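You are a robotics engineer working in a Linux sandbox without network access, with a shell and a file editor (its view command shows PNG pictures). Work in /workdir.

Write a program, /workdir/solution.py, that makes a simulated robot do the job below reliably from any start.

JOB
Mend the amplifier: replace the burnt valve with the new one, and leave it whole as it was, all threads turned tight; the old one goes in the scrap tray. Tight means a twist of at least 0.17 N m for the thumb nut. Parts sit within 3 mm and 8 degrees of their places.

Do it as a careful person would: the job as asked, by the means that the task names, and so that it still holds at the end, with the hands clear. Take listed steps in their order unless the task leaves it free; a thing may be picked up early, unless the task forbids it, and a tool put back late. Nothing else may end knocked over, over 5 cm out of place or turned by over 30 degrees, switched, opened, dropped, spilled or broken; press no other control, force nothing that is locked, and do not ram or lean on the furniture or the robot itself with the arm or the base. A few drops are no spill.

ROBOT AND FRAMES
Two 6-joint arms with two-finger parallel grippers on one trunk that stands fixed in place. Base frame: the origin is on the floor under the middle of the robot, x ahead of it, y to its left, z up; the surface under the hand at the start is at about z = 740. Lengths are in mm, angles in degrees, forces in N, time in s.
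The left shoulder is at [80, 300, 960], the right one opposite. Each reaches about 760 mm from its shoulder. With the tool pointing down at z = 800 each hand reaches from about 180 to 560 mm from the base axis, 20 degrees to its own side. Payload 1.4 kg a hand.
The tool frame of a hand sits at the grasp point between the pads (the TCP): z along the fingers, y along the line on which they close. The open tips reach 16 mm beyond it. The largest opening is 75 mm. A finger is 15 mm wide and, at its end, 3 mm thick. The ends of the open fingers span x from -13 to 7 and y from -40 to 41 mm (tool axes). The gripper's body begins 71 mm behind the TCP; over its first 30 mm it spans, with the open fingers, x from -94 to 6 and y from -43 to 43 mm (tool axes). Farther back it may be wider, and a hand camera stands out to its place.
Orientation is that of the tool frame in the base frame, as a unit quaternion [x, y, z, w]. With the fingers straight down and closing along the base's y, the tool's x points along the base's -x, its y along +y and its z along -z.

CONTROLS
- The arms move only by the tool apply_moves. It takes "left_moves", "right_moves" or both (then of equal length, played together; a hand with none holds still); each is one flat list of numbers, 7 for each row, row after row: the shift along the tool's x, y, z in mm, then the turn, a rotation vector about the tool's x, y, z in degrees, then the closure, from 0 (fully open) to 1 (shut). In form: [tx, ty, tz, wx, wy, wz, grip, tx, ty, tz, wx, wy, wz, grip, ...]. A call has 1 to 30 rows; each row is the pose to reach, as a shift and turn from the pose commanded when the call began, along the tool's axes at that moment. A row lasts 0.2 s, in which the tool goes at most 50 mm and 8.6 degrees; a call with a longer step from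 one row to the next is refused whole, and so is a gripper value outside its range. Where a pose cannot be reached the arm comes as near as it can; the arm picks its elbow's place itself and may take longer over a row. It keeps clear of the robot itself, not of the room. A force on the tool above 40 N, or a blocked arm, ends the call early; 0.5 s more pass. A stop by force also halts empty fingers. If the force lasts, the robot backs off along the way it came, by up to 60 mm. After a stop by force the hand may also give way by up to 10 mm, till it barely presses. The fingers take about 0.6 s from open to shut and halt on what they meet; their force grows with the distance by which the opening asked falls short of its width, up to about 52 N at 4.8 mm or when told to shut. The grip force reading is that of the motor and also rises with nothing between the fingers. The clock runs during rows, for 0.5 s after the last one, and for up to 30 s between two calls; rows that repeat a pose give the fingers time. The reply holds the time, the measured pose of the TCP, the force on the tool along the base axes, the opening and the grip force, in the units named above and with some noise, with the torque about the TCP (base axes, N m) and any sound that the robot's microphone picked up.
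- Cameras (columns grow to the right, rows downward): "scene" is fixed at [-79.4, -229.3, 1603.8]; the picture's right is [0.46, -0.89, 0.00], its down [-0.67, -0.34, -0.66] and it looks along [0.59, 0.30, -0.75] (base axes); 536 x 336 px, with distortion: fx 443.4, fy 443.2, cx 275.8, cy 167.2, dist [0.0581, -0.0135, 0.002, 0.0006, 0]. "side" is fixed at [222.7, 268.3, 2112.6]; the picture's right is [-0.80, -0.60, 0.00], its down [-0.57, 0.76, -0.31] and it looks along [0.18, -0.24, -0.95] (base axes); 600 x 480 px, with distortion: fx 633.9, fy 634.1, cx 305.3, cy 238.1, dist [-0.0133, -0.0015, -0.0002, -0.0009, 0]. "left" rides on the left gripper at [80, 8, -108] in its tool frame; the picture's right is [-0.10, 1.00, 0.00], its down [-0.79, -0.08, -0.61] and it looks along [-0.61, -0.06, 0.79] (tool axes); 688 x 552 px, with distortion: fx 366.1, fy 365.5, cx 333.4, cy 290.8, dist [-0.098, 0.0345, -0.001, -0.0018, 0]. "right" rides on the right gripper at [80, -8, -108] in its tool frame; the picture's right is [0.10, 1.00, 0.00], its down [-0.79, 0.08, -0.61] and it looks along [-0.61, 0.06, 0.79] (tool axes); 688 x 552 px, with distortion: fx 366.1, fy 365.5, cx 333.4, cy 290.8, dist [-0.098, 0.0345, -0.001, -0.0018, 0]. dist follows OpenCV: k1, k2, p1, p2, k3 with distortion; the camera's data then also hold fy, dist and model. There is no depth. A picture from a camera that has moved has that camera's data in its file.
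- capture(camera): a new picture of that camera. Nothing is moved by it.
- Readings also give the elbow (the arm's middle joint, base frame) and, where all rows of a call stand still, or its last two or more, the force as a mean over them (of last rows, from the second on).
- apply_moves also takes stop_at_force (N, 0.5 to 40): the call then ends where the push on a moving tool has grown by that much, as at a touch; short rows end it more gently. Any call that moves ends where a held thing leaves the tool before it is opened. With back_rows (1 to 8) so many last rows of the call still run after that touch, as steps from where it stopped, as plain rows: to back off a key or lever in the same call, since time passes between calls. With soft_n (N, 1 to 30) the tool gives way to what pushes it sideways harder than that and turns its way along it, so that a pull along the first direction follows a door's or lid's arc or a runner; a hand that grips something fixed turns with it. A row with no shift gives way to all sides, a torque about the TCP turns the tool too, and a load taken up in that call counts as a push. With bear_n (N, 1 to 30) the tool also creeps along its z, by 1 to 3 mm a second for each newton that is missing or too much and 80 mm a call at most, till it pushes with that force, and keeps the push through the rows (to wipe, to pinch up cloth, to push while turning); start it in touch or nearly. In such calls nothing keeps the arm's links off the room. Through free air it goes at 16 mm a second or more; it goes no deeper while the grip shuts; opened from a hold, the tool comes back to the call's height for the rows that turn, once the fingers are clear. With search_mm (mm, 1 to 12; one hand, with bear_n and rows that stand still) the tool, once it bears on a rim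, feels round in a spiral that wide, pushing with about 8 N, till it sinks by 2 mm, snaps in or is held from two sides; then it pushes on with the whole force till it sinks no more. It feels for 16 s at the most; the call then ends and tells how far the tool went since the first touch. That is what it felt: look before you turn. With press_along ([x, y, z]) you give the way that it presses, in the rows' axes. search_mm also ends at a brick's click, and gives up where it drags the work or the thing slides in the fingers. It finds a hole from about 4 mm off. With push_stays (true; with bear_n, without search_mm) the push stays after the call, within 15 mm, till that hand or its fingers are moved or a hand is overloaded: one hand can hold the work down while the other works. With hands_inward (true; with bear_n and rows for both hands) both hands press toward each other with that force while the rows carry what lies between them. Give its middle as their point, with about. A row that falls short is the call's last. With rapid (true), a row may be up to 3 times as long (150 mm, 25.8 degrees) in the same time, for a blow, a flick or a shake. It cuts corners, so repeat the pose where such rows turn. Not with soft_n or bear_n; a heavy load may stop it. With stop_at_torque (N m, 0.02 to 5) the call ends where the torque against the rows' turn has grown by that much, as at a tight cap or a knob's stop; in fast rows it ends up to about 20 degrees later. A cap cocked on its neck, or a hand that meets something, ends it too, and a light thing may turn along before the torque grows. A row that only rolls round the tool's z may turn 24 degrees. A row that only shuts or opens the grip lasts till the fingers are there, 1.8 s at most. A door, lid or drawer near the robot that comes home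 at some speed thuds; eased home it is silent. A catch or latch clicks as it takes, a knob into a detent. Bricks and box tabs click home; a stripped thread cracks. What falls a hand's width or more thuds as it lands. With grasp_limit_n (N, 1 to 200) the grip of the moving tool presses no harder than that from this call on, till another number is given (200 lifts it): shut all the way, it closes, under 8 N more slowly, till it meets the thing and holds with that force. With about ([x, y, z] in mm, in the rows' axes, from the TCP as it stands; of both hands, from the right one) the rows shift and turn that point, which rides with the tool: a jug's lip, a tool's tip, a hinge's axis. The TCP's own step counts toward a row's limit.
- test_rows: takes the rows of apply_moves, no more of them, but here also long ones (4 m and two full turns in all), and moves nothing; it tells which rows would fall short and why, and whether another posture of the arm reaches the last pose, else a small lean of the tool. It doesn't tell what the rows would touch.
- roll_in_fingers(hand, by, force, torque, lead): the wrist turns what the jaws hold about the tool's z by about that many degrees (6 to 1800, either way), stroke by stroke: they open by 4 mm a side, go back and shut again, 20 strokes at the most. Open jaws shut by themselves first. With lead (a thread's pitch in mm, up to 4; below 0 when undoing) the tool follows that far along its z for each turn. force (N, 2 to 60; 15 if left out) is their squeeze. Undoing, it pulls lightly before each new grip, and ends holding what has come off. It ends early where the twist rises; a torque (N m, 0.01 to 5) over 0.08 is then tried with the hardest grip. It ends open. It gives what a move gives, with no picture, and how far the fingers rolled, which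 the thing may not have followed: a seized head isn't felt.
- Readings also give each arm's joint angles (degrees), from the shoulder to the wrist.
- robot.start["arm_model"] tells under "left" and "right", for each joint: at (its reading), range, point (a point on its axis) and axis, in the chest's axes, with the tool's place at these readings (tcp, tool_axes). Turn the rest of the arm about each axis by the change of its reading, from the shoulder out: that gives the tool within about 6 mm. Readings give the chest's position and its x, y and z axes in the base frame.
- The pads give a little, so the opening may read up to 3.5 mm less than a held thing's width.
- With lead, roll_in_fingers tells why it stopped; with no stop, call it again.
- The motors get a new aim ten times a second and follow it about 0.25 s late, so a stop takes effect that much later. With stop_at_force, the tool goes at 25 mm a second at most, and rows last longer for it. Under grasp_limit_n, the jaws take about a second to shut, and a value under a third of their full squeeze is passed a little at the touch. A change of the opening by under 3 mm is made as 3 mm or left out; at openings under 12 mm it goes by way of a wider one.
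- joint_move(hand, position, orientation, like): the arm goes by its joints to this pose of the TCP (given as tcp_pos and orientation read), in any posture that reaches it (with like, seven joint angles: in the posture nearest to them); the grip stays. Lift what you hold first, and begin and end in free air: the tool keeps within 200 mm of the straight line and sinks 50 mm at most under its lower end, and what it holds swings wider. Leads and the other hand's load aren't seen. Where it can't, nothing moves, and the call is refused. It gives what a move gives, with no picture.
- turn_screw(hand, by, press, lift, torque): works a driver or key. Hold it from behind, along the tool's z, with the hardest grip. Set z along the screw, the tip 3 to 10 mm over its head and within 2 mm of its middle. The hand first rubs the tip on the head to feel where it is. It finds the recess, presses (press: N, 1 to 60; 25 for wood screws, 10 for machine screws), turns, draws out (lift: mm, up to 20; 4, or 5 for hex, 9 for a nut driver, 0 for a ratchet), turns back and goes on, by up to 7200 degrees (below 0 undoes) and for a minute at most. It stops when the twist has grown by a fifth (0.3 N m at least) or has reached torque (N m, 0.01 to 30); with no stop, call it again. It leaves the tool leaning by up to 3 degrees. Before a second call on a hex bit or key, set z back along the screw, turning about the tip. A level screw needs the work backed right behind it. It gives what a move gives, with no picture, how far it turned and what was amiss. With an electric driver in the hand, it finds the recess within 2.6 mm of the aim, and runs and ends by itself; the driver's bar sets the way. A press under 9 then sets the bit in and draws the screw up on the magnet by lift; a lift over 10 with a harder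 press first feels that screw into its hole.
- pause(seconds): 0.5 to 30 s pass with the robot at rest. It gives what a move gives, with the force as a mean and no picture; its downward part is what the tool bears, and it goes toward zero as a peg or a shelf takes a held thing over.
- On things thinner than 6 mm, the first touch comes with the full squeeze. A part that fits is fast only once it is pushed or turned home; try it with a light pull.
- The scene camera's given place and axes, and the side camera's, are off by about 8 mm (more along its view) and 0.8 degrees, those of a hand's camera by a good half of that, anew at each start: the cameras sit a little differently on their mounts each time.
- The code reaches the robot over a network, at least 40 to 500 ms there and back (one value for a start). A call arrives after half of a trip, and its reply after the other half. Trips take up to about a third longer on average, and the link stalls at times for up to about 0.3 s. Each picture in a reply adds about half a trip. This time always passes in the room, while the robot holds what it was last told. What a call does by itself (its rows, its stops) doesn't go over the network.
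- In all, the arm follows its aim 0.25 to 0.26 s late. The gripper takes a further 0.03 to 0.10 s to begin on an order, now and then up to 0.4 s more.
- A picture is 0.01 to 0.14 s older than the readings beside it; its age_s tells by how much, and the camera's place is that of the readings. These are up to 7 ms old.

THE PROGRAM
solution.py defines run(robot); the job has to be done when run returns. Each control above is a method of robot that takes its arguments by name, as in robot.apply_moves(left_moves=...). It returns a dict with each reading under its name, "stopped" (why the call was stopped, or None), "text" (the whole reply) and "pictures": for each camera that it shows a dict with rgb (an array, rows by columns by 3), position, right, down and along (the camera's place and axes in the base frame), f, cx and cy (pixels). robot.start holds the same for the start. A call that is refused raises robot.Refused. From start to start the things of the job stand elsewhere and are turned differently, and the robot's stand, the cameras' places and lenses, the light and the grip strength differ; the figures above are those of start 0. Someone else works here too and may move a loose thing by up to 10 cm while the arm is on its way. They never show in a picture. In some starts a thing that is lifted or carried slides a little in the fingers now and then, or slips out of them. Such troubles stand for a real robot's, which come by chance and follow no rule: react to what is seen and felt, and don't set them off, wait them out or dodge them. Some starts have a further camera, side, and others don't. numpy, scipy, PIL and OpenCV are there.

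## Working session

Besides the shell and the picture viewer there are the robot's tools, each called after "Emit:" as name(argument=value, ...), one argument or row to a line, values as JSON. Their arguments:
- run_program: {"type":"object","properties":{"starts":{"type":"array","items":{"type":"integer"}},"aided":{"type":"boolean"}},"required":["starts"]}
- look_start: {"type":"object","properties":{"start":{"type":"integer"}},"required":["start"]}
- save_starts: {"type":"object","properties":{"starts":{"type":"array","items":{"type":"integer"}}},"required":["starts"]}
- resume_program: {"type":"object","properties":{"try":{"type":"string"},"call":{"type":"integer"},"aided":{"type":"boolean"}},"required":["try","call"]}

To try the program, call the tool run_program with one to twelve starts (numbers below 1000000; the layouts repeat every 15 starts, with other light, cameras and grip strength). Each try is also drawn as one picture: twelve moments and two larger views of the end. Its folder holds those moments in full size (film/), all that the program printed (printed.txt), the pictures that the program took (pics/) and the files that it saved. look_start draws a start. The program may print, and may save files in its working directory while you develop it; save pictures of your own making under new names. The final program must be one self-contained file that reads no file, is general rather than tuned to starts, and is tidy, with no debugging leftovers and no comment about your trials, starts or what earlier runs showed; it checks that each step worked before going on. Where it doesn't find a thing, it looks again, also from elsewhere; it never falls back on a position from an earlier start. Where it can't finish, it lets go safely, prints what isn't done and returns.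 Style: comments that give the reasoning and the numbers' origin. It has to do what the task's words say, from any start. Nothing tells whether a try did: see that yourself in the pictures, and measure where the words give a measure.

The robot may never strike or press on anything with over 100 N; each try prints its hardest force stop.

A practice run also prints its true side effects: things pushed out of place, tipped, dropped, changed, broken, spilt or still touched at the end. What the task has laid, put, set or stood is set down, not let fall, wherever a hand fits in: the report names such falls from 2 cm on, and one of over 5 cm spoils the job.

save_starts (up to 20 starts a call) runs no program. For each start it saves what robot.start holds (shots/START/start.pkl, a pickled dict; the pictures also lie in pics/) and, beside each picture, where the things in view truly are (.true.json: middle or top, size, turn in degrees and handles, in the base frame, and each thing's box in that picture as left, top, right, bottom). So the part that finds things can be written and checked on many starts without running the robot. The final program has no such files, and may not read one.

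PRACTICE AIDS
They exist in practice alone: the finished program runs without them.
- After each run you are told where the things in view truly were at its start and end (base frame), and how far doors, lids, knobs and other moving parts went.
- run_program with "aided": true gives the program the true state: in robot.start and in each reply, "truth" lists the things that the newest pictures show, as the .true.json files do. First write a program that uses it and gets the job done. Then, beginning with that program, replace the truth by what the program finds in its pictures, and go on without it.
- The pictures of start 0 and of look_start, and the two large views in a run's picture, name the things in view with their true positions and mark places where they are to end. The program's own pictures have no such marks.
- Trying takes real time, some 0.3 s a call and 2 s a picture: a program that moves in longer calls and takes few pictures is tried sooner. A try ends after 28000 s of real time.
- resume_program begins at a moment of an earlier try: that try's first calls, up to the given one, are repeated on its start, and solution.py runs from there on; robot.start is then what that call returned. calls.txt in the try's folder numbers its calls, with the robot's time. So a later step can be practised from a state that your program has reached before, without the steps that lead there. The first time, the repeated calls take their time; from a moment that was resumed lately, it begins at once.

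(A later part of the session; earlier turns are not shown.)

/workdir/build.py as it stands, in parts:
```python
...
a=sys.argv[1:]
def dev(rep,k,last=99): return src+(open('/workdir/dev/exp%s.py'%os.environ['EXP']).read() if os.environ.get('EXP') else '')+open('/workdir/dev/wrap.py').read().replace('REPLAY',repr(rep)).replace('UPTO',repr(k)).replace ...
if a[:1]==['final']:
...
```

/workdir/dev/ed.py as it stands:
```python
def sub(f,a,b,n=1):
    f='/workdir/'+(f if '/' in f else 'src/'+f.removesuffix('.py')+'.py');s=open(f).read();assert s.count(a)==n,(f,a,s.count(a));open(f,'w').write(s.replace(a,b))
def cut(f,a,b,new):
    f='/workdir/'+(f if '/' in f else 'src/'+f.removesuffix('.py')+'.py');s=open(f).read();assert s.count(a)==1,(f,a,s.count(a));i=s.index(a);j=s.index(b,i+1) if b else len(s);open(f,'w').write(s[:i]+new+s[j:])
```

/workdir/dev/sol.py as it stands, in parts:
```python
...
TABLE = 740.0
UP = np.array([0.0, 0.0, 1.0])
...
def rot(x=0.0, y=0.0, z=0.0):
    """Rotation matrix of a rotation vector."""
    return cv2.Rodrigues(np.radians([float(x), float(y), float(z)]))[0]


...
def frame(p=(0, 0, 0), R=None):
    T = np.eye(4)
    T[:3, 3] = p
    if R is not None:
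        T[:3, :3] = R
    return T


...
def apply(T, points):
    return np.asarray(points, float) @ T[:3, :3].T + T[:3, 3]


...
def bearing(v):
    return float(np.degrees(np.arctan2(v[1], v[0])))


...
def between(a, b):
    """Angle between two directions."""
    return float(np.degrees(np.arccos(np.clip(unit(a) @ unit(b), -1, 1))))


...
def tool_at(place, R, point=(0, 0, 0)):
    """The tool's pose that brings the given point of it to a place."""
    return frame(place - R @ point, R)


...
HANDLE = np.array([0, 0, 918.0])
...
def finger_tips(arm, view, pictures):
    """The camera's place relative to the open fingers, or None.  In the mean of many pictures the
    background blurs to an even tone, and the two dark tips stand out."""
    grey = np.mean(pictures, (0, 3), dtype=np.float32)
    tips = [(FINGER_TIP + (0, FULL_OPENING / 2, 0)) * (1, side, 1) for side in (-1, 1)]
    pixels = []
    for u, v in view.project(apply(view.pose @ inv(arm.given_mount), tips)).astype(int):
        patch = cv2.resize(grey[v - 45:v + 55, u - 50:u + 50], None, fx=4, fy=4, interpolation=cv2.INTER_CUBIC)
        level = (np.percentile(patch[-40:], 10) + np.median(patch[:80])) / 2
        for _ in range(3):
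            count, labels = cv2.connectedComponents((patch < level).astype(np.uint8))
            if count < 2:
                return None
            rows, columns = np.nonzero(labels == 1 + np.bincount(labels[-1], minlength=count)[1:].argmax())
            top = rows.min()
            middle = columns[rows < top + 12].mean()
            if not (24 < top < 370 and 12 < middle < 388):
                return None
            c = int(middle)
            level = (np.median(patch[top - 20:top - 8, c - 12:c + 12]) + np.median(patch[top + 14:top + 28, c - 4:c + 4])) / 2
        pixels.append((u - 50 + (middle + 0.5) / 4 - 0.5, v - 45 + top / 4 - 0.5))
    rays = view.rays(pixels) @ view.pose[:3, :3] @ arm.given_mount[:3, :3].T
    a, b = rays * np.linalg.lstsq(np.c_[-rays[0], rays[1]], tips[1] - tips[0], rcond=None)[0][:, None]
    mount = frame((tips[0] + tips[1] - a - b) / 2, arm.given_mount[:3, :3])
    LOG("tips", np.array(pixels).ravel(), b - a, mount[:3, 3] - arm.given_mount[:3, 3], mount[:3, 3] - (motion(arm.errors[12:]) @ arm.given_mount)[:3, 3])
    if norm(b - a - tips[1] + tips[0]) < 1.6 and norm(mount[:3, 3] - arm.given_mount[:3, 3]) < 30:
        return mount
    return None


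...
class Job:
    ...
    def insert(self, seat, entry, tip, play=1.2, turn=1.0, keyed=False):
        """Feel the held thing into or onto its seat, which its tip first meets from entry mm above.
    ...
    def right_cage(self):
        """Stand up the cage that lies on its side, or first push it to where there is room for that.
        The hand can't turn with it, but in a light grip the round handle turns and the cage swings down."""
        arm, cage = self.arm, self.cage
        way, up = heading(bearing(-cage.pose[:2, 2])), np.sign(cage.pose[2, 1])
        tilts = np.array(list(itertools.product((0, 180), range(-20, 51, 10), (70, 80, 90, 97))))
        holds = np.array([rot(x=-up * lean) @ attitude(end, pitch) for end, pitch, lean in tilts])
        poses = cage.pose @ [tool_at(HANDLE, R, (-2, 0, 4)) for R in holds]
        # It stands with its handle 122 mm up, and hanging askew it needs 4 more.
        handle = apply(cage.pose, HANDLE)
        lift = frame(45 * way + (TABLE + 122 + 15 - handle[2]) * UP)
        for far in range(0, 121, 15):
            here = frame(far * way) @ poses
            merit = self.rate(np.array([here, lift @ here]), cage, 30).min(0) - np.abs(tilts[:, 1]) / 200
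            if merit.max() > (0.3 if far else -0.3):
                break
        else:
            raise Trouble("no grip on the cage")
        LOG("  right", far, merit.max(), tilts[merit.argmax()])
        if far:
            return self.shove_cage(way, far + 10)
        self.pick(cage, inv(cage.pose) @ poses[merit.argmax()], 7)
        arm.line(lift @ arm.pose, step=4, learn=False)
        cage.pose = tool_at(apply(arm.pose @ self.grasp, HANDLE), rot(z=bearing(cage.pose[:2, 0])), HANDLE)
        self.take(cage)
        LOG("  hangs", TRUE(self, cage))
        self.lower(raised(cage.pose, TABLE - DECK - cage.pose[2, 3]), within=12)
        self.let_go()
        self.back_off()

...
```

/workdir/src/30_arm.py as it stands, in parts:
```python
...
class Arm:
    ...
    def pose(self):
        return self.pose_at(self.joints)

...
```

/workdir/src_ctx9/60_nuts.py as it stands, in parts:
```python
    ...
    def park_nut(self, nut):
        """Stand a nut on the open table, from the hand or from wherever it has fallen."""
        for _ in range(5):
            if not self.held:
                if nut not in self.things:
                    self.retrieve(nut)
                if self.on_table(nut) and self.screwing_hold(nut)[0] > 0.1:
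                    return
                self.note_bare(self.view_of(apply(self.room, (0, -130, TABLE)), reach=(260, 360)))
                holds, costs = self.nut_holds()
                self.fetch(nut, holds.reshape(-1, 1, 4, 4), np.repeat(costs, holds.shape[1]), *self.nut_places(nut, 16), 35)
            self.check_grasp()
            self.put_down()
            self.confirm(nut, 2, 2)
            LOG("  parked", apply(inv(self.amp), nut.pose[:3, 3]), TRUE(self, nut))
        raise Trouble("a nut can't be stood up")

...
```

```bash
cd /workdir; cat runs/049_start87/log.txt | cut -c1-220 | grep -v "votes" | head -70; grep -n "floor\|EVENT\|TROUBLE" runs/046_start87/log.txt | cut -c1-200 | head -30
```

```text
[509 0s] STEP 6 taking off the cage call 509 real 0.08
[511 1483s]   cage [ -55.11 -126.4   786.66] 105.33
[514 1490s]   cage [ -53.33 -132.44  774.22] 90.6
[518 1506s]   cage [ -53.44 -132.39  774.18] 90.57
[518 1506s]   retrieved cage [-43.26 -96.82 773.81] off [ 0.   0.2 -3. ] z 771 tilt 90/90.6 yaw -106/-105
[518 1506s]   right 15 0.72 [ 0  0 97]
[518 1506s]   shove 25 0.94 [90  0 10]
[523 1522s]   settle 0 [ 0.98 -0.26 -0.08 -0.05 -0.14  0.07]
[528 1532s]   cage [ -55.98 -143.82  772.07] 90.95
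[530 1539s]   cage [ -56.88 -143.85  772.21] 91.33
[533 1548s]   cage [ -56.92 -143.31  771.71] 89.63
[533 1548s]   retrieved cage [ -46.41 -107.83  771.95] off [ 0.  -0.1 -0.8] z 771 tilt 90/89.6 yaw -106/-105
[533 1548s]   right 0 0.57 [180  20  97]
[543 1572s]   settle 5 [-6.9   2.65 -2.73  0.33  0.92  0.05]
[544 1575s]   grip cage 9.9
[546 1583s]   hangs off [-14.5   3.7  -4.7] z 812 tilt 16/0.0 yaw -106/-106
[547 1586s] EVENT slide valve cage [-2.8  8.9 -6.7] z 811.0 tilt 16 24
[547 1586s]   lower [ 65.56 -17.51   8.5   -0.83  -3.22  -0.14] [1.6, 0.0, 8.4] off [-23.8   6.8  -0.1] z 811 tilt 24/3.3 yaw -106/-106
[548 1589s] EVENT slide valve cage [-2.7  6.3 -6.2] z 811.0 tilt 24 31
[548 1589s]   lower [122.55 -32.61   8.19  -1.54  -6.01  -0.09] [1.2, 0.6, 7.4] off [-31.    9.3   3.8] z 811 tilt 31/6.2 yaw -106/-106
[551 1594s] EVENT fell valve cage [312.8 227.9 810. ] [304.7 231.8 771. ] 90
[553 1597s]   cage [ -47.11 -130.24  777.19] 96.37
[556 1605s]   cage [ -47.89 -130.    772.22] 88.89
[559 1615s]   cage [ -47.88 -129.76  772.51] 88.71
[559 1615s]   retrieved cage [-48.99 -92.79 773.34] off [ 0.8  0.6 -1.9] z 771 tilt 90/88.7 yaw -88/-87
[559 1615s]   right 15 0.61 [ 0  0 97]
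[559 1615s]   shove 25 0.92 [90  0 10]
[563 1627s]   settle 0 [ 0.   -0.08  0.05 -0.13 -0.07  0.1 ]
[568 1637s]   cage [ -47.43 -141.82  771.88] 90.36
[570 1643s]   cage [ -47.33 -141.69  771.94] 90.06
[573 1653s]   cage [ -47.35 -141.66  771.97] 89.91
[573 1653s]   retrieved cage [ -48.27 -104.67  772.02] off [ 0.7  0.2 -1. ] z 771 tilt 90/89.9 yaw -89/-88
[575 1660s]   cage places [59.   35.37 11.2 ]
[575 1660s]   hold cage -9.0 False
[575 1660s] TROUBLE no grip on the cage ['park_cage', 'cage_hold']
[579 1668s]   right 0 -0.01 [ 0 10 97]
[589 1690s]   settle 5 [-5.1   0.18 -2.97  0.   -0.    0.2 ]
[590 1693s]   grip cage 9.9
[592 1701s]   hangs off [ 1.9  1.1 -9. ] z 807 tilt 2/0.0 yaw -89/-88
[593 1704s] EVENT slide valve cage [-1.6 -0.8 -9. ] z 804.0 tilt 2 0
[593 1704s]   lower [-4.47  2.   -0.05  0.12  0.27  0.01] [-0.2, 1.2, 7.7] off [0.2 0.9 0.1] z 804 tilt 0/0.3 yaw -89/-88
[598 1712s]   cage [ -61.14 -106.44  810.38] 155.12
[601 1719s]   cage [ -51.2  -113.09  787.39] 0.01
[604 1728s]   cage [ -51.91 -113.07  787.58] 0.12
[604 1728s]   retrieved cage [ -51.96 -113.02  824.58] off [-0.9 -0.9 -0.6] z 804 tilt 0/0.1 yaw -89/-87
[604 1728s] replay ends
[604 1728s] real time 112.94
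124:[221 694s] EVENT nut at [ 50.2 389.4  40. ] tilt 125
125:[221 694s] TROUBLE the arm stopped: stopped in row 8 (left hand): the held thing left the tool; the commanded pose is now the measured one ['remove_nut', 'park_nut', 'put_down', 'set_down', 'carry
126:[222 696s] EVENT nut at [119.9 537.1  11. ] tilt 90
144:[282 854s] TROUBLE the fingers are empty ['remove_nut', 'park_nut', 'pick_fallen_nut', 'rise', 'line', 'follow', 'run_joints', '_dropping_send', 'send']
165:[368 1097s] TROUBLE the nut is nowhere to be seen ['regain', '_marked_retrieve', 'retrieve']
172:[391 1153s] TROUBLE the fingers missed the nut ['remove_nut', 'park_nut', 'pick_fallen_nut', 'pick']
194:[476 1406s] TROUBLE the nut is nowhere to be seen ['regain', '_marked_retrieve', 'retrieve']
207:[502 1468s] EVENT fell valve cage [264.  209.4 971. ] [300.7 231.8 771. ] 90
209:[504 1472s] TROUBLE dropped on purpose ['park_cage', 'line', 'follow', 'run_joints', '_dropping_send']
264:[558 1601s] EVENT slide new valve [0.5 1.2 4. ] z 932.0 tilt 0 8
266:[560 1604s] EVENT fell new valve [378.  207.5 927. ] [342.4 161.2 778. ] 134
268:[562 1608s] TROUBLE dropped on purpose ['fit_valve', 'travel', 'travel', 'run_joints', '_dropping_send']
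300:[596 1706s] EVENT slide new valve [-0.5 -0.2 -3.3] z 755.0 tilt 98 92
340:[658 1834s] EVENT slide new valve [2.9 0.4 2.5] z 831.0 tilt 0 0
346:[668 1854s] TROUBLE the fingers missed the nut ['<lambda>', 'park_nut', 'pick_fallen_nut', 'pick']
365:[752 2094s] TROUBLE the nut is nowhere to be seen ['regain', '_marked_retrieve', 'retrieve']
375:[791 2191s] TROUBLE the fingers missed the nut ['<lambda>', 'park_nut', 'pick_fallen_nut', 'pick']
388:[853 2363s] EVENT moved valve cage [297.7 233.7 771. ] [299.6 242.8 771. ] -107.0 -106.0 since 851 hand [320. 119. 813.]
396:[880 2436s] TROUBLE the nut is nowhere to be seen ['regain', '_marked_retrieve', 'retrieve']
403:[898 2471s] TROUBLE the fingers missed the cage ['replace_cage', 'lower_cage', 'pick']
499:[949 2654s] TROUBLE the cage is nowhere to be seen ['regain', '_marked_retrieve', 'retrieve']
576:[995 2805s] TROUBLE the cage is nowhere to be seen ['regain', '_marked_retrieve', 'retrieve']
653:[1042 2957s] TROUBLE the cage is nowhere to be seen ['regain', '_marked_retrieve', 'retrieve']
733:[1097 3157s] TROUBLE the cage is nowhere to be seen ['regain', '_marked_retrieve', 'retrieve']
827:[1147 3326s] TROUBLE the cage is nowhere to be seen ['regain', '_marked_retrieve', 'retrieve']
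```

View /workdir/runs/049_start87/film.png

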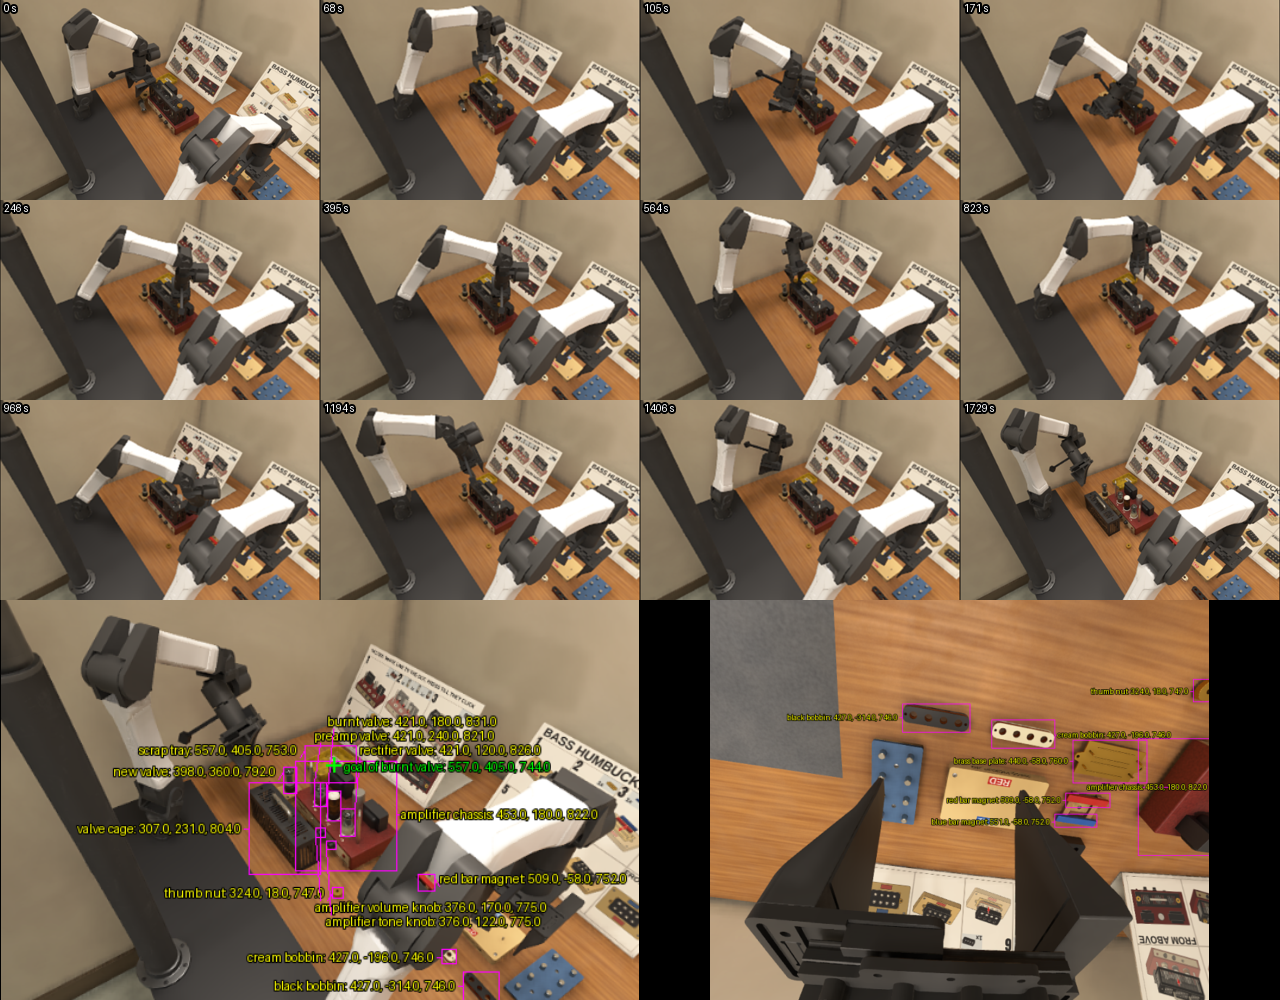

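```bash
cd /workdir; python3 - <<'E'
import sys
sys.path.insert(0,'/workdir/dev')
from ed import *
sub('60_nuts','''[tool_at(HANDLE, R, (-2, 0, 4)) for R in holds]
        # It stands with its handle 122 mm up, and hanging askew it needs 4 more.
        handle = apply(cage.pose, HANDLE)
        lift = frame(45 * way + (TABLE + 122 + 15 - handle[2]) * UP)''','''[tool_at(HANDLE, R, (-2, 0, 0)) for R in holds]
        # It stands with its handle 122 mm up.  Askew it needs 4 more; the handle rolls 8 down the pads, and the arm sags.
        lift = frame(45 * way + (TABLE + 122 + 26 - apply(cage.pose, HANDLE)[2]) * UP)''')
sub('60_nuts','''        cage.pose = tool_at(apply(arm.pose @ self.grasp, HANDLE), rot(z=bearing(cage.pose[:2, 0])), HANDLE)
''','''        cage.pose = tool_at(apply(arm.pose @ self.grasp, HANDLE) - 6 * UP, rot(z=bearing(cage.pose[:2, 0])), HANDLE)
''')
sub('60_nuts','''            for _ in range(3):
                if between(cage.pose[:3, 2], UP) > 55:''','''            for _ in range(5):
                if between(cage.pose[:3, 2], UP) > 55:''')
E
python3 build.py 046_start75,046_start87,046_start85,039_start49 r311,r509,r288,r261 7; cat src/52_fallen.py
```

```text
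resume 046_start75 call 311
resume 046_start87 call 509
resume 046_start85 call 288
resume 039_start49 call 261

    # -- things that have fallen

    def tints(self, view, covers=()):
        """For each pixel: the known face behind it, whether that is over the table and not hidden by
        one of the covers, and its colour features less those of the wood."""
        pixels = np.mgrid[1:view.width:3, 1:view.height:3].T
        rays = view.rays(pixels)
        depth, face = cast(self.things, view.eye, rays)
        shown = self.over_table(view.eye + depth[:, None] * rays) & (cast(covers, view.eye, rays)[1] == 0)
        face, shown = (cv2.resize(np.int16(part).reshape(pixels.shape[:2]), (view.width, view.height),
                                  interpolation=cv2.INTER_NEAREST) for part in (face, shown))
        shown = (shown > 0) & (view.hidden == 0)
        if (shown & (face == 0)).sum() < 900:
            raise NoView("the table is hidden")
        return face, shown, np.moveaxis(view.features - wood_colour(view.features[shown & (face == 0)]), -1, 0)

    # Colour maps are 1 where a picture's colour may be that of a thing, 0 where it can't, and a half
    # where that can't be told.

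    @staticmethod
    def colour_map(like, shown):
        return cv2.GaussianBlur(np.float32(np.where(shown, np.clip(like, 0, 1), 0.5)), (0, 0), 0.8)

    def valve_map(self, view):
        """A valve is unlike whatever it covers."""
        face, shown, _ = self.tints(view)
        like = np.full(face.shape, 0.5)
        for index in np.unique(face[shown & (face >= 0)]):
            part = shown & (face == index)
            colours = view.features[part]
            like[part] = norm((colours - np.median(colours, 0)) * (0.6, 1, 1), axis=1) / 0.15 - 1.5
        return self.colour_map(like, shown)

    def brass_map(self, view):
        """Brass is at 0.6, the cream panel at 0.2; the other nut and the tray have the same colour.
        Where it mirrors a lamp it is nearly white, as some of the amplifier's parts are anyway."""
        covers = [Body([(None, (0, 0, 15, -2, 16))], nut.pose) for nut in self.nuts if nut in self.things]
        covers.append(Body([(None, (-46, 46, -68, 68, TABLE, TRAY_RIM + 2))], self.tray.pose))
        face, shown, (light, red, yellow) = self.tints(view, covers)
        glare = np.minimum((light - 0.14) / 0.08, (-red - 0.2) / 0.15) * made_of(face, "table", "red", "dark", "cream")
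        return self.colour_map(np.maximum((yellow - red - 0.2) / 0.2, glare), shown)

    def cage_sight(self, view):
        """It is grey, or dark brown where it mirrors the table; so are the robot and most of the amplifier's parts."""
        face, shown, (light, red, yellow) = self.tints(view, [Body([(None, box)], pose) for pose, box in self.own_body()])
        like = cv2.morphologyEx(-(light + red + yellow + 0.35) / 0.4, cv2.MORPH_CLOSE, np.ones((9, 9)))    # without its slots
        grey = self.colour_map(np.where(made_of(face, "table", "red"), like, np.minimum(like, 0.5)), shown)
        return CageSight(view, self.things, grey, (red + yellow < -0.55) & (light > -0.05) & (view.hidden == 0))

    def below(self, place):
        """The point under a place on the table or on a known thing."""
        return place - cast(self.things, place, -UP[None])[0] * UP if place[2] > TABLE else place

    def resting_places(self, thing, target):
        """For each attitude of a thing: the places of its middle, if it is let down on the known
        things at each point of a grid round the target."""
        cell = 2 * thing.step
        inner, count = int(140 / cell), int(280 / cell)
        grid = target + cell * np.moveaxis(np.mgrid[-count:count, -count:count, :1], 0, -1)[:, :, 0]
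        sky = target + 1e5 * UP
        rays = unit(grid.reshape(-1, 3) - sky)
        height = np.float32(sky[2] + cast(self.things, sky, rays)[0] * rays[:, 2]).reshape(grid.shape[:2])
        centres, radii = thing.balls()
        width = 2 * int(0.7 * radii.min() / cell) + 1
        height = cv2.dilate(height, cv2.getStructuringElement(cv2.MORPH_ELLIPSE, (width, width)))
        i, j = (np.array(np.nonzero(self.over_table(grid[inner:-inner, inner:-inner]))) + inner)
        for R in thing.attitudes():
            offsets = (centres - thing.middle) @ R.T
            under = radii - offsets[:, 2]
            # The spheres tell what it rests on; its edges tell better how low it reaches.
            under += thing.rest_height(R) - under.max()
            di, dj = np.int32(np.round(offsets[:, :2].T / cell))[..., None]
            yield R, np.c_[grid[i, j, :2], (height[i + di, j + dj] + under[:, None]).max(0)]

    def guess_poses(self, view, thing, target, colours):
        """The likeliest poses of a fallen thing: those in which it covers its colours and lies on edges."""
        centres, guesses = thing.balls()[0] - thing.middle, {True: [], False: []}
        for R, places in self.resting_places(thing, target):
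            places = places[view.sample(colours, view.project(places)) > 0.4]
            if len(places):
                places = places[view.sample(colours, view.project(places[:, None] + centres @ R.T)).mean(1) > 0.6]
            # Places that lie near each other share one outline.
            blocks = (places - target + 50) // (100, 100, 40)
            for block in np.unique(blocks, axis=0):
                near = places[(blocks == block).all(1)]
                middle = near[norm(near - near.mean(0), axis=1).argmin()]
                outline = Outline(view, [Body(thing.solids, tool_at(middle, R, thing.middle), 2 * thing.step)], self.things, 50)
                if len(outline.points) > 8:
                    score = view.edge_score(view.project(outline.points + (near - middle)[:, None]), outline.gradients(), 2)
                    pose = tool_at(near[score.argmax()], R, thing.middle)
                    guesses[thing.is_level(pose)].append((-score.max() / np.sqrt(len(outline.points)), pose))
        return [pose for level, count in ((True, 5), (False, 8))
                for _, pose in sorted(guesses[level], key=lambda guess: guess[0])[:count]]

    def weigh(self, view, colours, thing, pose, covariance):
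        """Fit a guess to a picture.  Returns how well it is borne out, and its new pose and covariance."""
        middle = apply(pose, thing.middle)
        body = Body(thing.solids, pose, thing.step)
        found = fit(view, [body], np.linalg.cholesky(covariance), middle, self.things)
        if not found:
            return 0.0, pose, covariance
        body.pose = found.motion @ pose
        # With little of the outline in view, a good match means little.
        quality = found.support / max(found.seen.sum(), 0.6 * len(Outline(view, [body], border=300).points), 12)
        inside = thing.inner_points() @ body.pose[:3, :3].T + body.pose[:3, 3]
        share = view.sample(colours, view.project(inside)).mean()
        LOG("   weigh", apply(inv(self.amp), apply(body.pose, thing.middle)).round(), round(between(body.pose[:3, 2], UP)), thing.is_level(pose), quality, share)
        SHOW("weigh", view, found)
        # A second picture is taken from another posture, which is good to a millimetre or so.
        return quality * min(share / 0.6, 1), body.pose, inv(inv(covariance) + found.information) + np.diag([1.5] * 3 + [0.1] * 3)

    def view_anew(self, place, views, reach=(150, 220)):
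        """A picture of a place from a side that the given ones don't show."""
        def apart(eyes):
            rays = unit(eyes - place)
            angles = np.degrees(np.arccos(np.clip(rays @ unit([view.eye for view in views] - place).T, -1, 1)))
            return np.minimum(angles.min(1), 45) + 30 * rays[:, 2]

        return self.view_of(place, reach=reach, worth=apart)

    def look_for(self, thing, view, target):
        """Seek a fallen thing round a place in a picture, and make sure of it from a second side."""
        colours = self.valve_map(view)
        # Lying level is likelier than leaning on something, and it fits less readily by chance.
        guesses = [(pose, [3, 3, 1.5, 1, 1, 5], 1.15) if thing.is_level(pose) else (pose, [3, 3, 5, 7, 7, 7], 1)
                   for pose in self.guess_poses(view, thing, target, colours)]
        guesses += [(raised(seat, 6), [3, 3, 7, 3, 3, 2], 1.15) for seat in (self.hole, self.socket)
                    if not (self.seated(self.old, seat) or self.seated(self.new, seat))]
        first = [(odds, *self.weigh(view, colours, thing, pose, np.diag(np.square(spread, dtype=float))))
                 for pose, spread, odds in guesses]
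        first = sorted([f for f in first if f[1] > thing.least], key=lambda f: -f[0] * f[1])
        if not first:
            return None
        view = self.view_anew(apply(first[0][2], thing.middle), [view])
        colours, best = self.valve_map(view), (0, None)
        for odds, before, pose, covariance in first[:6]:
            quality, pose, _ = self.weigh(view, colours, thing, pose, covariance)
            if quality > 0.8 * thing.least and odds * (before + quality) > best[0]:
                best = odds * (before + quality), pose
        return best[1]

    def brass_spots(self, view):
        """The places of brass patches in a picture that may be a nut, which covers 280 to 520 mm2."""
        mask = cv2.morphologyEx(np.uint8(self.brass_map(view) > 0.6), cv2.MORPH_OPEN, np.ones((3, 3), np.uint8))
        _, _, stats, centres = cv2.connectedComponentsWithStats(mask)
        rays = view.rays(np.nan_to_num(centres))
        depths = cast(self.things, view.eye, rays)[0] - 10
        areas = stats[:, 4] * (depths / view.K[0, 0]) ** 2 * (rays @ view.pose[:3, 2]) ** 3
        LOG("  brass", [(apply(inv(self.amp), view.eye + d * r).round().tolist(), round(a)) for d, r, a in zip(depths, rays, areas) if 60 < a < 3000])
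        return (view.eye + depths[:, None] * rays)[(120 < areas) & (areas < 800)]

    def nut_shapes(self, view, nut, place):
        """For each attitude of a nut within 12 mm of a place: the area in which its silhouette and its
        dark bore agree with a picture, the share of agreement, and a point in line with its middle."""
        cell, sight = 0.6, unit(place - view.eye)
        across = unit(np.cross(sight, view.pose[:3, 1]))
        grid = place + cell * np.mgrid[-50:51, -50:51].T @ np.array([across, np.cross(sight, across)])
        pixels = view.project(grid)
        brass = 2 * view.sample(self.brass_map(view), pixels, 0.5) - 1
        brass[cast(self.things, view.eye, unit(grid - view.eye).reshape(-1, 3))[0].reshape(brass.shape)
              < norm(place - view.eye) - 15] = 0
        light = np.uint8(view.sample(view.smooth, pixels)[..., :2].mean(2))
        dark = np.clip((1 - light / (cv2.medianBlur(light, 23) + 1.0)) / 0.15 - 1, -1, 1)
        picture, body = np.float32(np.dstack([brass, dark])), Body(NUT)
        rays = unit(grid[20:-20, 20:-20] - view.eye).reshape(-1, 3)
        shapes = []
        for R in nut.attitudes():
            body.pose, face = tool_at(place, R, NUT_HEAD), np.full(len(rays), -1)
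            body.intercept(view.eye, rays, np.full(len(rays), np.inf), face)
            bore = made_of(face, "bore")
            model = np.float32(np.c_[(face >= 0) & ~bore, bore]).reshape(61, 61, 2)
            _, score, _, (u, v) = cv2.minMaxLoc(cv2.matchTemplate(picture, model, cv2.TM_CCORR))
            found = np.maximum(brass[v:v + 61, u:u + 61], 0).ravel()
            shapes.append((score * cell ** 2, found[face >= 0].sum() / np.maximum(found, face >= 0).sum(), grid[v + 30, u + 30]))
        return [np.array(part) for part in zip(*shapes)]

    def examine_nut(self, nut, place):
        """The pose of a nut near a place, from three sides, or None if what lies there isn't one."""
        views = [self.view_of(place, reach=(150, 220), worth=partial(aslant, place))]
        for _ in range(2):
            views.append(self.view_anew(place, views))
        scores, shares, points = (np.array(part) for part in zip(*(self.nut_shapes(view, nut, place) for view in views)))
        # Its middle is where the lines of sight meet.
        rays = unit(points - [[view.eye] for view in views])
        square = np.eye(3) - rays[..., None] * rays[..., None, :]
        middles = np.linalg.solve(square.sum(0) + 1e-3 * np.eye(3), (square @ points[..., None]).sum(0) + 1e-3 * place[:, None])[..., 0]
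        misses = norm(square @ (points - middles)[..., None], axis=(2, 3)).mean(0)
        turns = np.array(nut.attitudes())
        rests = self.below(np.median(middles, 0))[2] + nut.rest_height(turns)
        # Unless it leans on something, it lies in one of its four ways, and at that way's height.
        leaning = ~np.isin(np.degrees(np.arccos(turns[:, 2, 2])).round(), NUT_RESTS)
        aloft = middles[:, 2] - rests
        total = scores.mean(0) - 4 * misses ** 2 - np.minimum(3 * aloft ** 2 + 15 * leaning, 30 + 200 * (aloft < 0))
        best = total.argmax()
        LOG("  examine", apply(inv(self.amp), middles[best]), shares[:, best], scores[:, best].round(), round(misses[best], 1), round(middles[best, 2] - rests[best], 1), round(between(turns[best, :, 2], UP)), round(bearing(turns[best, :, 2])), {t: int(total[np.degrees(np.arccos(turns[:, 2, 2])).round() == t].max()) for t in range(0, 181, 15)})
        if np.median(shares[:, best]) < 0.63 or misses[best] > 4:
            return None
        if aloft[best] < 3:
            middles[best, 2] = rests[best]
        return tool_at(middles[best], turns[best], NUT_HEAD)

    def examine_cage(self, view, place):
        """The pose of the cage near a place in a picture, from two more sides, or None if it isn't there."""
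        sights, middle = [self.cage_sight(view)], CAGE_BOX.mean(0)
        pose = tool_at(place + 30 * UP, rot(z=bearing(self.cage.pose[:2, 0])), middle)
        while True:
            rolled = [pose @ motion(np.array([0, 0, 0, roll, 0, 0]), middle) for roll in range(0, 360, 45)]
            spread = np.array([35, 35, 35, 20, 8, 20]) / len(sights)
            pose = max((climb(lambda poses: sum(sight.score(poses) for sight in sights), start, spread, middle)
                        for start in rolled), key=lambda found: found[1])[0]
            LOG("  cage", apply(inv(self.amp), apply(pose, middle)), between(pose[:3, 2], UP))
            if np.mean([sight.bears_out(pose) for sight in sights]) < 0.5:
                return None
            if len(sights) == 3:
                return pose
            sights.append(self.cage_sight(self.view_anew(apply(pose, middle), [sight.view for sight in sights], (240, 300))))

    def sightings(self, thing):
        """Poses in which a lost thing is seen, beginning where it was last."""
        last = self.below(apply(thing.pose, thing.middle))
        places = apply(self.room, [(x, y, TABLE) for x, y in TABLE_SPOTS] + [(x, 40, DECK) for x in (-70, 70)])
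        tried = []
        for target in np.array([last, *places[np.argsort(norm(places - last, axis=1))]]) + 15 * UP:
            with suppress(NoView):
                view = self.view_of(target, reach=(240, 300) if thing is self.cage else (190, 270))
                if thing is self.cage:
                    yield self.examine_cage(view, target)
                elif thing not in self.nuts:
                    yield self.look_for(thing, view, target)
                else:
                    for spot in sorted(self.brass_spots(view), key=lambda spot: norm(spot - last)):
                        if all(norm(spot - other) > 10 for other in tried):
                            tried.append(spot)
                            yield self.examine_nut(thing, spot)

    def retrieve(self, thing):
        """Find a thing that has fallen or been moved."""
        self.lose(thing)
        pose = next((pose for pose in self.sightings(thing) if pose is not None), None)
        if pose is None:
            raise Trouble("the %s is nowhere to be seen" % thing.name)
        # The cage looks the same either way round, and is to stay as it was.
        flipped = thing is self.cage and pose[:3, 0] @ thing.pose[:3, 0] < 0
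        thing.pose, self.lost = pose @ placed(0, 0, 180 * flipped), None
        self.things.append(thing)
        LOG("  retrieved", thing.name, apply(inv(self.amp), apply(pose, thing.middle)), TRUE(self, thing))
```

Emit:
resume_program(
  try="046_start85",
  call=288,
  aided=true,
)

```text
start 85: the program ran to its end; ended at 830 s after 34 calls; force stops 0; side effects: none; picture: runs/050_start85/film.png
truly, at the start (base frame, mm): valve cage middle [425.0, -170.0, 860.0], turned -135.0 degrees; preamp valve middle [467.0, -128.0, 821.0], turned -135.0 degrees; new valve middle [402.0, -28.0, 755.0], turned -163.0 degrees; rectifier valve middle [383.0, -213.0, 826.0], turned -135.0 degrees; thumb nut middle [496.0, -99.0, 897.0], turned -135.0 degrees; thumb nut middle [354.0, -242.0, 897.0], turned -135.0 degrees; burnt valve middle [425.0, -170.0, 831.0], turned -135.0 degrees; amp scrap top [542.0, 54.0, 744.0], turned 94.0 degrees; amplifier chassis middle [448.0, -193.0, 822.0], turned -135.0 degrees; amplifier tone knob middle [352.0, -180.0, 775.0], turned to -135.0 degrees (shut -135.0, open 135.0); red bar magnet middle [319.0, -401.0, 752.0], turned -135.0 degrees; amplifier volume knob middle [386.0, -146.0, 775.0], turned to -135.0 degrees (shut -135.0, open 135.0); brass base plate middle [270.0, -352.0, 760.0], turned -135.0 degrees; blue bar magnet middle [349.0, -431.0, 752.0], turned -135.0 degrees; bass pickup cover middle [395.0, -482.0, 750.0], turned -135.0 degrees; cream bobbin middle [163.0, -441.0, 746.0], turned -135.0 degrees
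truly, at the end (base frame, mm): valve cage middle [348.0, 48.0, 804.0], turned -135.0 degrees; preamp valve middle [467.0, -128.0, 821.0], turned -135.0 degrees; new valve middle [535.0, -27.0, 792.0], turned 157.0 degrees; rectifier valve middle [383.0, -213.0, 826.0], turned -135.0 degrees; thumb nut middle [432.0, -8.0, 747.0], turned -113.0 degrees; thumb nut middle [355.0, -85.0, 747.0], turned -25.0 degrees; burnt valve middle [425.0, -170.0, 831.0], turned -135.0 degrees; amp scrap top [542.0, 54.0, 744.0], turned 94.0 degrees; amplifier volume knob middle [386.0, -146.0, 775.0], turned to -135.0 degrees (shut -135.0, open 135.0); amplifier tone knob middle [352.0, -180.0, 775.0], turned to -135.0 degrees (shut -135.0, open 135.0); amplifier chassis middle [448.0, -193.0, 822.0], turned -135.0 degrees; scrap tray middle [542.0, 54.0, 753.0], turned 94.0 degrees; brass base plate middle [270.0, -352.0, 760.0], turned -135.0 degrees
truly, parts that move: amplifier tone knob turns from -135 (shut) to 135 (open) degrees: -135 at the start, -135 to -135 on the way, -135 at the end; amplifier volume knob turns from -135 (shut) to 135 (open) degrees: -135 at the start, -135 to -135 on the way, -135 at the end
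```

Emit:
resume_program(
  try="039_start49",
  call=261,
  aided=true,
)

```text
start 49: the program ran to its end; ended at 764 s after 49 calls; force stops 0; side effects: none; picture: runs/051_start49/film.png
truly, at the start (base frame, mm): valve cage middle [471.0, 230.0, 860.0], turned -90.0 degrees; preamp valve middle [471.0, 290.0, 821.0], turned -90.0 degrees; new valve middle [394.0, 358.0, 755.0], turned 175.0 degrees; rectifier valve middle [471.0, 170.0, 826.0], turned -90.0 degrees; thumb nut middle [471.0, 331.0, 897.0], turned -90.0 degrees; thumb nut middle [471.0, 129.0, 897.0], turned -90.0 degrees; burnt valve middle [471.0, 230.0, 831.0], turned -90.0 degrees; black bobbin middle [477.0, -264.0, 746.0], turned -90.0 degrees; cream bobbin middle [477.0, -146.0, 746.0], turned -90.0 degrees; brass base plate middle [490.0, -8.0, 760.0], turned -90.0 degrees; red bar magnet middle [559.0, -8.0, 752.0], turned -90.0 degrees; blue bar magnet middle [601.0, -8.0, 752.0], turned -90.0 degrees; bass pickup cover middle [670.0, -12.0, 750.0], turned -90.0 degrees; scrap tray middle [545.0, 430.0, 753.0], turned -93.0 degrees; amplifier volume knob middle [426.0, 220.0, 775.0], turned to -135.0 degrees (shut -135.0, open 135.0)
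truly, at the end (base frame, mm): valve cage middle [278.0, 206.0, 804.0], turned -91.0 degrees; preamp valve middle [471.0, 290.0, 821.0], turned -90.0 degrees; new valve middle [449.0, 410.0, 792.0], turned 132.0 degrees; rectifier valve middle [471.0, 170.0, 826.0], turned -90.0 degrees; thumb nut middle [350.0, 415.0, 750.0], turned -147.0 degrees; thumb nut middle [418.0, 22.0, 747.0], turned -87.0 degrees; burnt valve middle [471.0, 230.0, 831.0], turned -90.0 degrees; amplifier volume knob middle [426.0, 220.0, 775.0], turned to -135.0 degrees (shut -135.0, open 135.0); amplifier tone knob middle [426.0, 172.0, 775.0], turned to -135.0 degrees (shut -135.0, open 135.0); black bobbin middle [477.0, -264.0, 746.0], turned -90.0 degrees; amplifier chassis middle [503.0, 230.0, 822.0], turned -90.0 degrees; cream bobbin middle [477.0, -146.0, 746.0], turned -90.0 degrees; scrap tray middle [545.0, 430.0, 753.0], turned -93.0 degrees; brass base plate middle [490.0, -8.0, 760.0], turned -90.0 degrees; red bar magnet middle [559.0, -8.0, 752.0], turned -90.0 degrees; blue bar magnet middle [601.0, -8.0, 752.0], turned -90.0 degrees
truly, parts that move: amplifier volume knob turns from -135 (shut) to 135 (open) degrees: -135 at the start, -135 to -135 on the way, -135 at the end; amplifier tone knob turns from -135 (shut) to 135 (open) degrees: -135 at the start, -135 to -135 on the way, -135 at the end
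```

```bash
cd /workdir; for r in 050_start85 051_start49; do cat runs/$r/log.txt | cut -c1-220 | grep -v "votes" | head -70; done; python3 build.py 046_start76,046_start86 r360,r422 9
```

```text
[288 0s] STEP 6 taking off the cage call 288 real 0.08
[291 764s]   cage [ -6.16 -17.04 849.6 ] 13.36
[294 772s]   cage [ -6.1  -17.34 849.46] 12.61
[296 777s]   cage [ -6.71 -18.42 850.5 ] 12.54
[296 777s]   retrieved cage [ -5.68 -26.39 886.62] off [ 5.2 -6.   1.9] z 869 tilt 24/12.5 yaw -135/-134
[298 783s]   cage places [46.   28.59  9.  ]
[298 783s]   hold cage 0.65 (array([  4.73,  -0.  , 922.2 ]), array([-0.5 ,  0.  , -0.87]))
[303 795s]   settle 0 [-0.5   0.01  0.53  0.36 -0.16  0.13]
[304 796s]   grip cage 9.7
[304 796s]   cage places [46.   28.59  9.  ]
[304 796s]   cage place [-100. -230.  -56.] 0.0
[309 810s]   match cage (0.21, 56, array([ 2.41, -0.76,  8.9 , -3.48,  1.7 , -1.05]), 22.6)
[309 810s]   truth off [ 6.1 -8.4 -0.7] z 833 tilt 11/0.3 yaw -135/-134
[314 819s]   settle 3 [-0.65 -1.14 -2.63 -0.37  0.34 -0.05]
[315 821s] EVENT slide valve cage [-3.1 -0.1 -0.2] z 809.0 tilt 11 10
[315 821s]   lower [ 1.06  1.02  3.91  0.09 -0.13  0.11] [-0.6, -0.7, 10.2] off [ 7.8 -6.   1.1] z 809 tilt 10/0.2 yaw -135/-134
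[316 823s]   lower [ 0.29  0.48  3.55  0.05 -0.1   0.15] [0.5, -0.1, 13.1] off [ 8.2 -6.1  1.5] z 809 tilt 10/0.1 yaw -135/-134
[320 828s]   match cage (0.13, 40, array([-1.25,  1.56, -0.69, -0.09,  0.1 , -0.08]), 2.4)
[322 830s]   match cage (0.55, 222, array([ 15.44, -13.91,  -1.9 ,   0.03,   0.18,  -0.63]), 18.2)
[322 830s]   parked off [ 0.9 -1.1 -1.6] z 804 tilt 0/0.1 yaw -135/-135
[322 830s] replay ends
[322 830s] real time 31.71
[261 0s] STEP 6 taking off the cage call 261 real 0.1
[263 651s]   cage [  27.69 -226.6   772.38] 90.29
[265 656s]   cage [  27.5  -226.93  771.71] 89.83
[268 665s]   cage [  27.71 -227.06  771.71] 89.4
[268 665s]   retrieved cage [  25.77 -264.01  772.1 ] off [ 0.  -0.2 -0.9] z 771 tilt 90/89.4 yaw -93/-92
[268 665s]   right 45 0.34 [180 -10  97]
[268 665s]   shove 55 0.75 [-90  10 -30]
[276 681s]   settle 4 [ 2.56 -0.88 -1.6  -0.32 -0.65  0.02]
[277 685s] EVENT moved valve cage [233.  204.7 771. ] [274. 204. 771.] -93.0 -93.0 since 276 hand [248. 210. 813.]
[281 691s]   cage [  27.68 -187.65  771.58] 89.54
[283 696s]   cage [  27.91 -187.54  772.03] 89.0
[285 702s]   cage [  28.27 -187.39  772.17] 88.75
[285 702s]   retrieved cage [  26.3  -224.33  772.98] off [ 1.4 -0.6 -1.5] z 771 tilt 90/88.7 yaw -93/-92
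[285 702s]   right 0 -0.2 [180 -10  97]
[295 728s]   settle 5 [ 6.21 -0.81 -6.42 -1.89 -2.67 -1.7 ]
[296 731s]   grip cage 9.8
[298 739s]   hangs off [15.4 -1.1 -1. ] z 823 tilt 15/0.4 yaw -91/-90
[299 742s] EVENT slide valve cage [-1.7 13.2  2.1] z 807.0 tilt 15 5
[299 742s]   lower [75.14  8.16  5.78  0.35 -3.73  2.35] [0.9, 3.1, 11.5] off [ 2.1  0.5 -0.9] z 807 tilt 5/3.7 yaw -91/-90
[300 744s] EVENT slide valve cage [1.1 7.9 0.7] z 804.0 tilt 5 0
[300 744s]   lower [122.76  10.1    5.75   0.42  -6.06   2.33] [0.8, 2.2, 12.9] off [-5.8 -0.6 -0.9] z 804 tilt 0/6.1 yaw -91/-90
[305 750s]   cage [  22.97 -193.73  787.29] 0.03
[307 756s]   cage [  22.86 -193.2   788.67] 0.64
[310 764s]   cage [  23.3  -193.48  787.97] 0.76
[310 764s]   retrieved cage [  23.39 -192.99  824.97] off [ 0.3 -0.7 -1. ] z 804 tilt 0/0.8 yaw -91/-90
[310 764s] replay ends
[310 764s] real time 57.15
resume 046_start76 call 360
resume 046_start86 call 422
```

Emit:
resume_program(
  try="046_start76",
  call=360,
  aided=true,
)

```text
start 76: the program ran to its end; ended at 1123 s after 92 calls; force stops 0; side effects: none; picture: runs/052_start76/film.png
truly, at the start (base frame, mm): valve cage middle [425.0, -170.0, 860.0], turned -135.0 degrees; preamp valve middle [467.0, -128.0, 821.0], turned -135.0 degrees; new valve middle [393.0, -86.0, 755.0], turned 156.0 degrees; rectifier valve middle [383.0, -213.0, 826.0], turned -135.0 degrees; thumb nut middle [496.0, -99.0, 897.0], turned -135.0 degrees; thumb nut middle [354.0, -242.0, 897.0], turned -135.0 degrees; burnt valve middle [425.0, -170.0, 831.0], turned -135.0 degrees; amplifier chassis middle [448.0, -193.0, 822.0], turned -135.0 degrees; amplifier tone knob middle [352.0, -180.0, 775.0], turned to -135.0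 degrees (shut -135.0, open 135.0); red bar magnet middle [319.0, -401.0, 752.0], turned -135.0 degrees; amplifier volume knob middle [386.0, -146.0, 775.0], turned to -135.0 degrees (shut -135.0, open 135.0); brass base plate middle [270.0, -352.0, 760.0], turned -135.0 degrees; blue bar magnet middle [349.0, -431.0, 752.0], turned -135.0 degrees; bass pickup cover middle [395.0, -482.0, 750.0], turned -135.0 degrees; cream bobbin middle [163.0, -441.0, 746.0], turned -135.0 degrees; leaflet middle [710.0, -330.0, 873.0], turned -141.0 degrees
truly, at the end (base frame, mm): valve cage middle [284.0, -71.0, 804.0], turned -105.0 degrees; preamp valve middle [467.0, -128.0, 821.0], turned -135.0 degrees; new valve middle [425.0, -170.0, 831.0], turned -134.0 degrees; rectifier valve middle [383.0, -213.0, 826.0], turned -135.0 degrees; thumb nut middle [399.0, -41.0, 747.0], turned -125.0 degrees; thumb nut middle [452.0, 12.0, 747.0], turned -23.0 degrees; burnt valve middle [657.0, -68.0, 759.0], turned 38.0 degrees; amp scrap top [657.0, -69.0, 744.0], turned -112.0 degrees; amplifier chassis middle [448.0, -193.0, 822.0], turned -135.0 degrees; amplifier volume knob middle [386.0, -146.0, 775.0], turned to -135.0 degrees (shut -135.0, open 135.0); amplifier tone knob middle [352.0, -180.0, 775.0], turned to -135.0 degrees (shut -135.0, open 135.0); brass base plate middle [270.0, -352.0, 760.0], turned -135.0 degrees; red bar magnet middle [319.0, -401.0, 752.0], turned -135.0 degrees; blue bar magnet middle [349.0, -431.0, 752.0], turned -135.0 degrees; scrap tray middle [657.0, -69.0, 753.0], turned -112.0 degrees; bass pickup cover middle [395.0, -482.0, 750.0], turned -135.0 degrees
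truly, parts that move: amplifier tone knob turns from -135 (shut) to 135 (open) degrees: -135 at the start, -135 to -135 on the way, -135 at the end; amplifier volume knob turns from -135 (shut) to 135 (open) degrees: -135 at the start, -135 to -135 on the way, -135 at the end
```

Emit:
resume_program(
  try="046_start86",
  call=422,
  aided=true,
)

```text
start 86: the program ran to its end; ended at 1485 s after 165 calls; force stops 0; side effects: none; picture: runs/053_start86/film.png
truly, at the start (base frame, mm): valve cage middle [425.0, -170.0, 860.0], turned -135.0 degrees; preamp valve middle [467.0, -128.0, 821.0], turned -135.0 degrees; new valve middle [537.0, 53.0, 755.0], turned 32.0 degrees; rectifier valve middle [383.0, -213.0, 826.0], turned -135.0 degrees; thumb nut middle [496.0, -99.0, 897.0], turned -135.0 degrees; thumb nut middle [354.0, -242.0, 897.0], turned -135.0 degrees; burnt valve middle [425.0, -170.0, 831.0], turned -135.0 degrees; amp scrap top [684.0, -104.0, 744.0], turned -156.0 degrees; amplifier chassis middle [448.0, -193.0, 822.0], turned -135.0 degrees; amplifier tone knob middle [352.0, -180.0, 775.0], turned to -135.0 degrees (shut -135.0, open 135.0); red bar magnet middle [319.0, -401.0, 752.0], turned -135.0 degrees; amplifier volume knob middle [386.0, -146.0, 775.0], turned to -135.0 degrees (shut -135.0, open 135.0); brass base plate middle [270.0, -352.0, 760.0], turned -135.0 degrees; blue bar magnet middle [349.0, -431.0, 752.0], turned -135.0 degrees; bass pickup cover middle [395.0, -482.0, 750.0], turned -135.0 degrees; cream bobbin middle [163.0, -441.0, 746.0], turned -135.0 degrees
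truly, at the end (base frame, mm): valve cage middle [363.0, 66.0, 804.0], turned -135.0 degrees; preamp valve middle [467.0, -128.0, 822.0], turned -138.0 degrees; new valve middle [425.0, -170.0, 831.0], turned -137.0 degrees; rectifier valve middle [383.0, -213.0, 826.0], turned -135.0 degrees; thumb nut middle [492.0, 52.0, 747.0], turned -173.0 degrees; thumb nut middle [397.0, -43.0, 747.0], turned -22.0 degrees; burnt valve middle [676.0, -105.0, 759.0], turned -168.0 degrees; amp scrap top [683.0, -104.0, 744.0], turned -156.0 degrees; amplifier chassis middle [448.0, -193.0, 822.0], turned -135.0 degrees; amplifier volume knob middle [386.0, -146.0, 775.0], turned to -135.0 degrees (shut -135.0, open 135.0); amplifier tone knob middle [352.0, -180.0, 775.0], turned to -135.0 degrees (shut -135.0, open 135.0); brass base plate middle [270.0, -352.0, 760.0], turned -135.0 degrees; red bar magnet middle [319.0, -401.0, 752.0], turned -135.0 degrees; scrap tray middle [683.0, -104.0, 753.0], turned -156.0 degrees; blue bar magnet middle [349.0, -431.0, 752.0], turned -135.0 degrees; bass pickup cover middle [395.0, -482.0, 750.0], turned -135.0 degrees
truly, parts that move: amplifier tone knob turns from -135 (shut) to 135 (open) degrees: -135 at the start, -135 to -135 on the way, -135 at the end; amplifier volume knob turns from -135 (shut) to 135 (open) degrees: -135 at the start, -135 to -135 on the way, -135 at the end
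```

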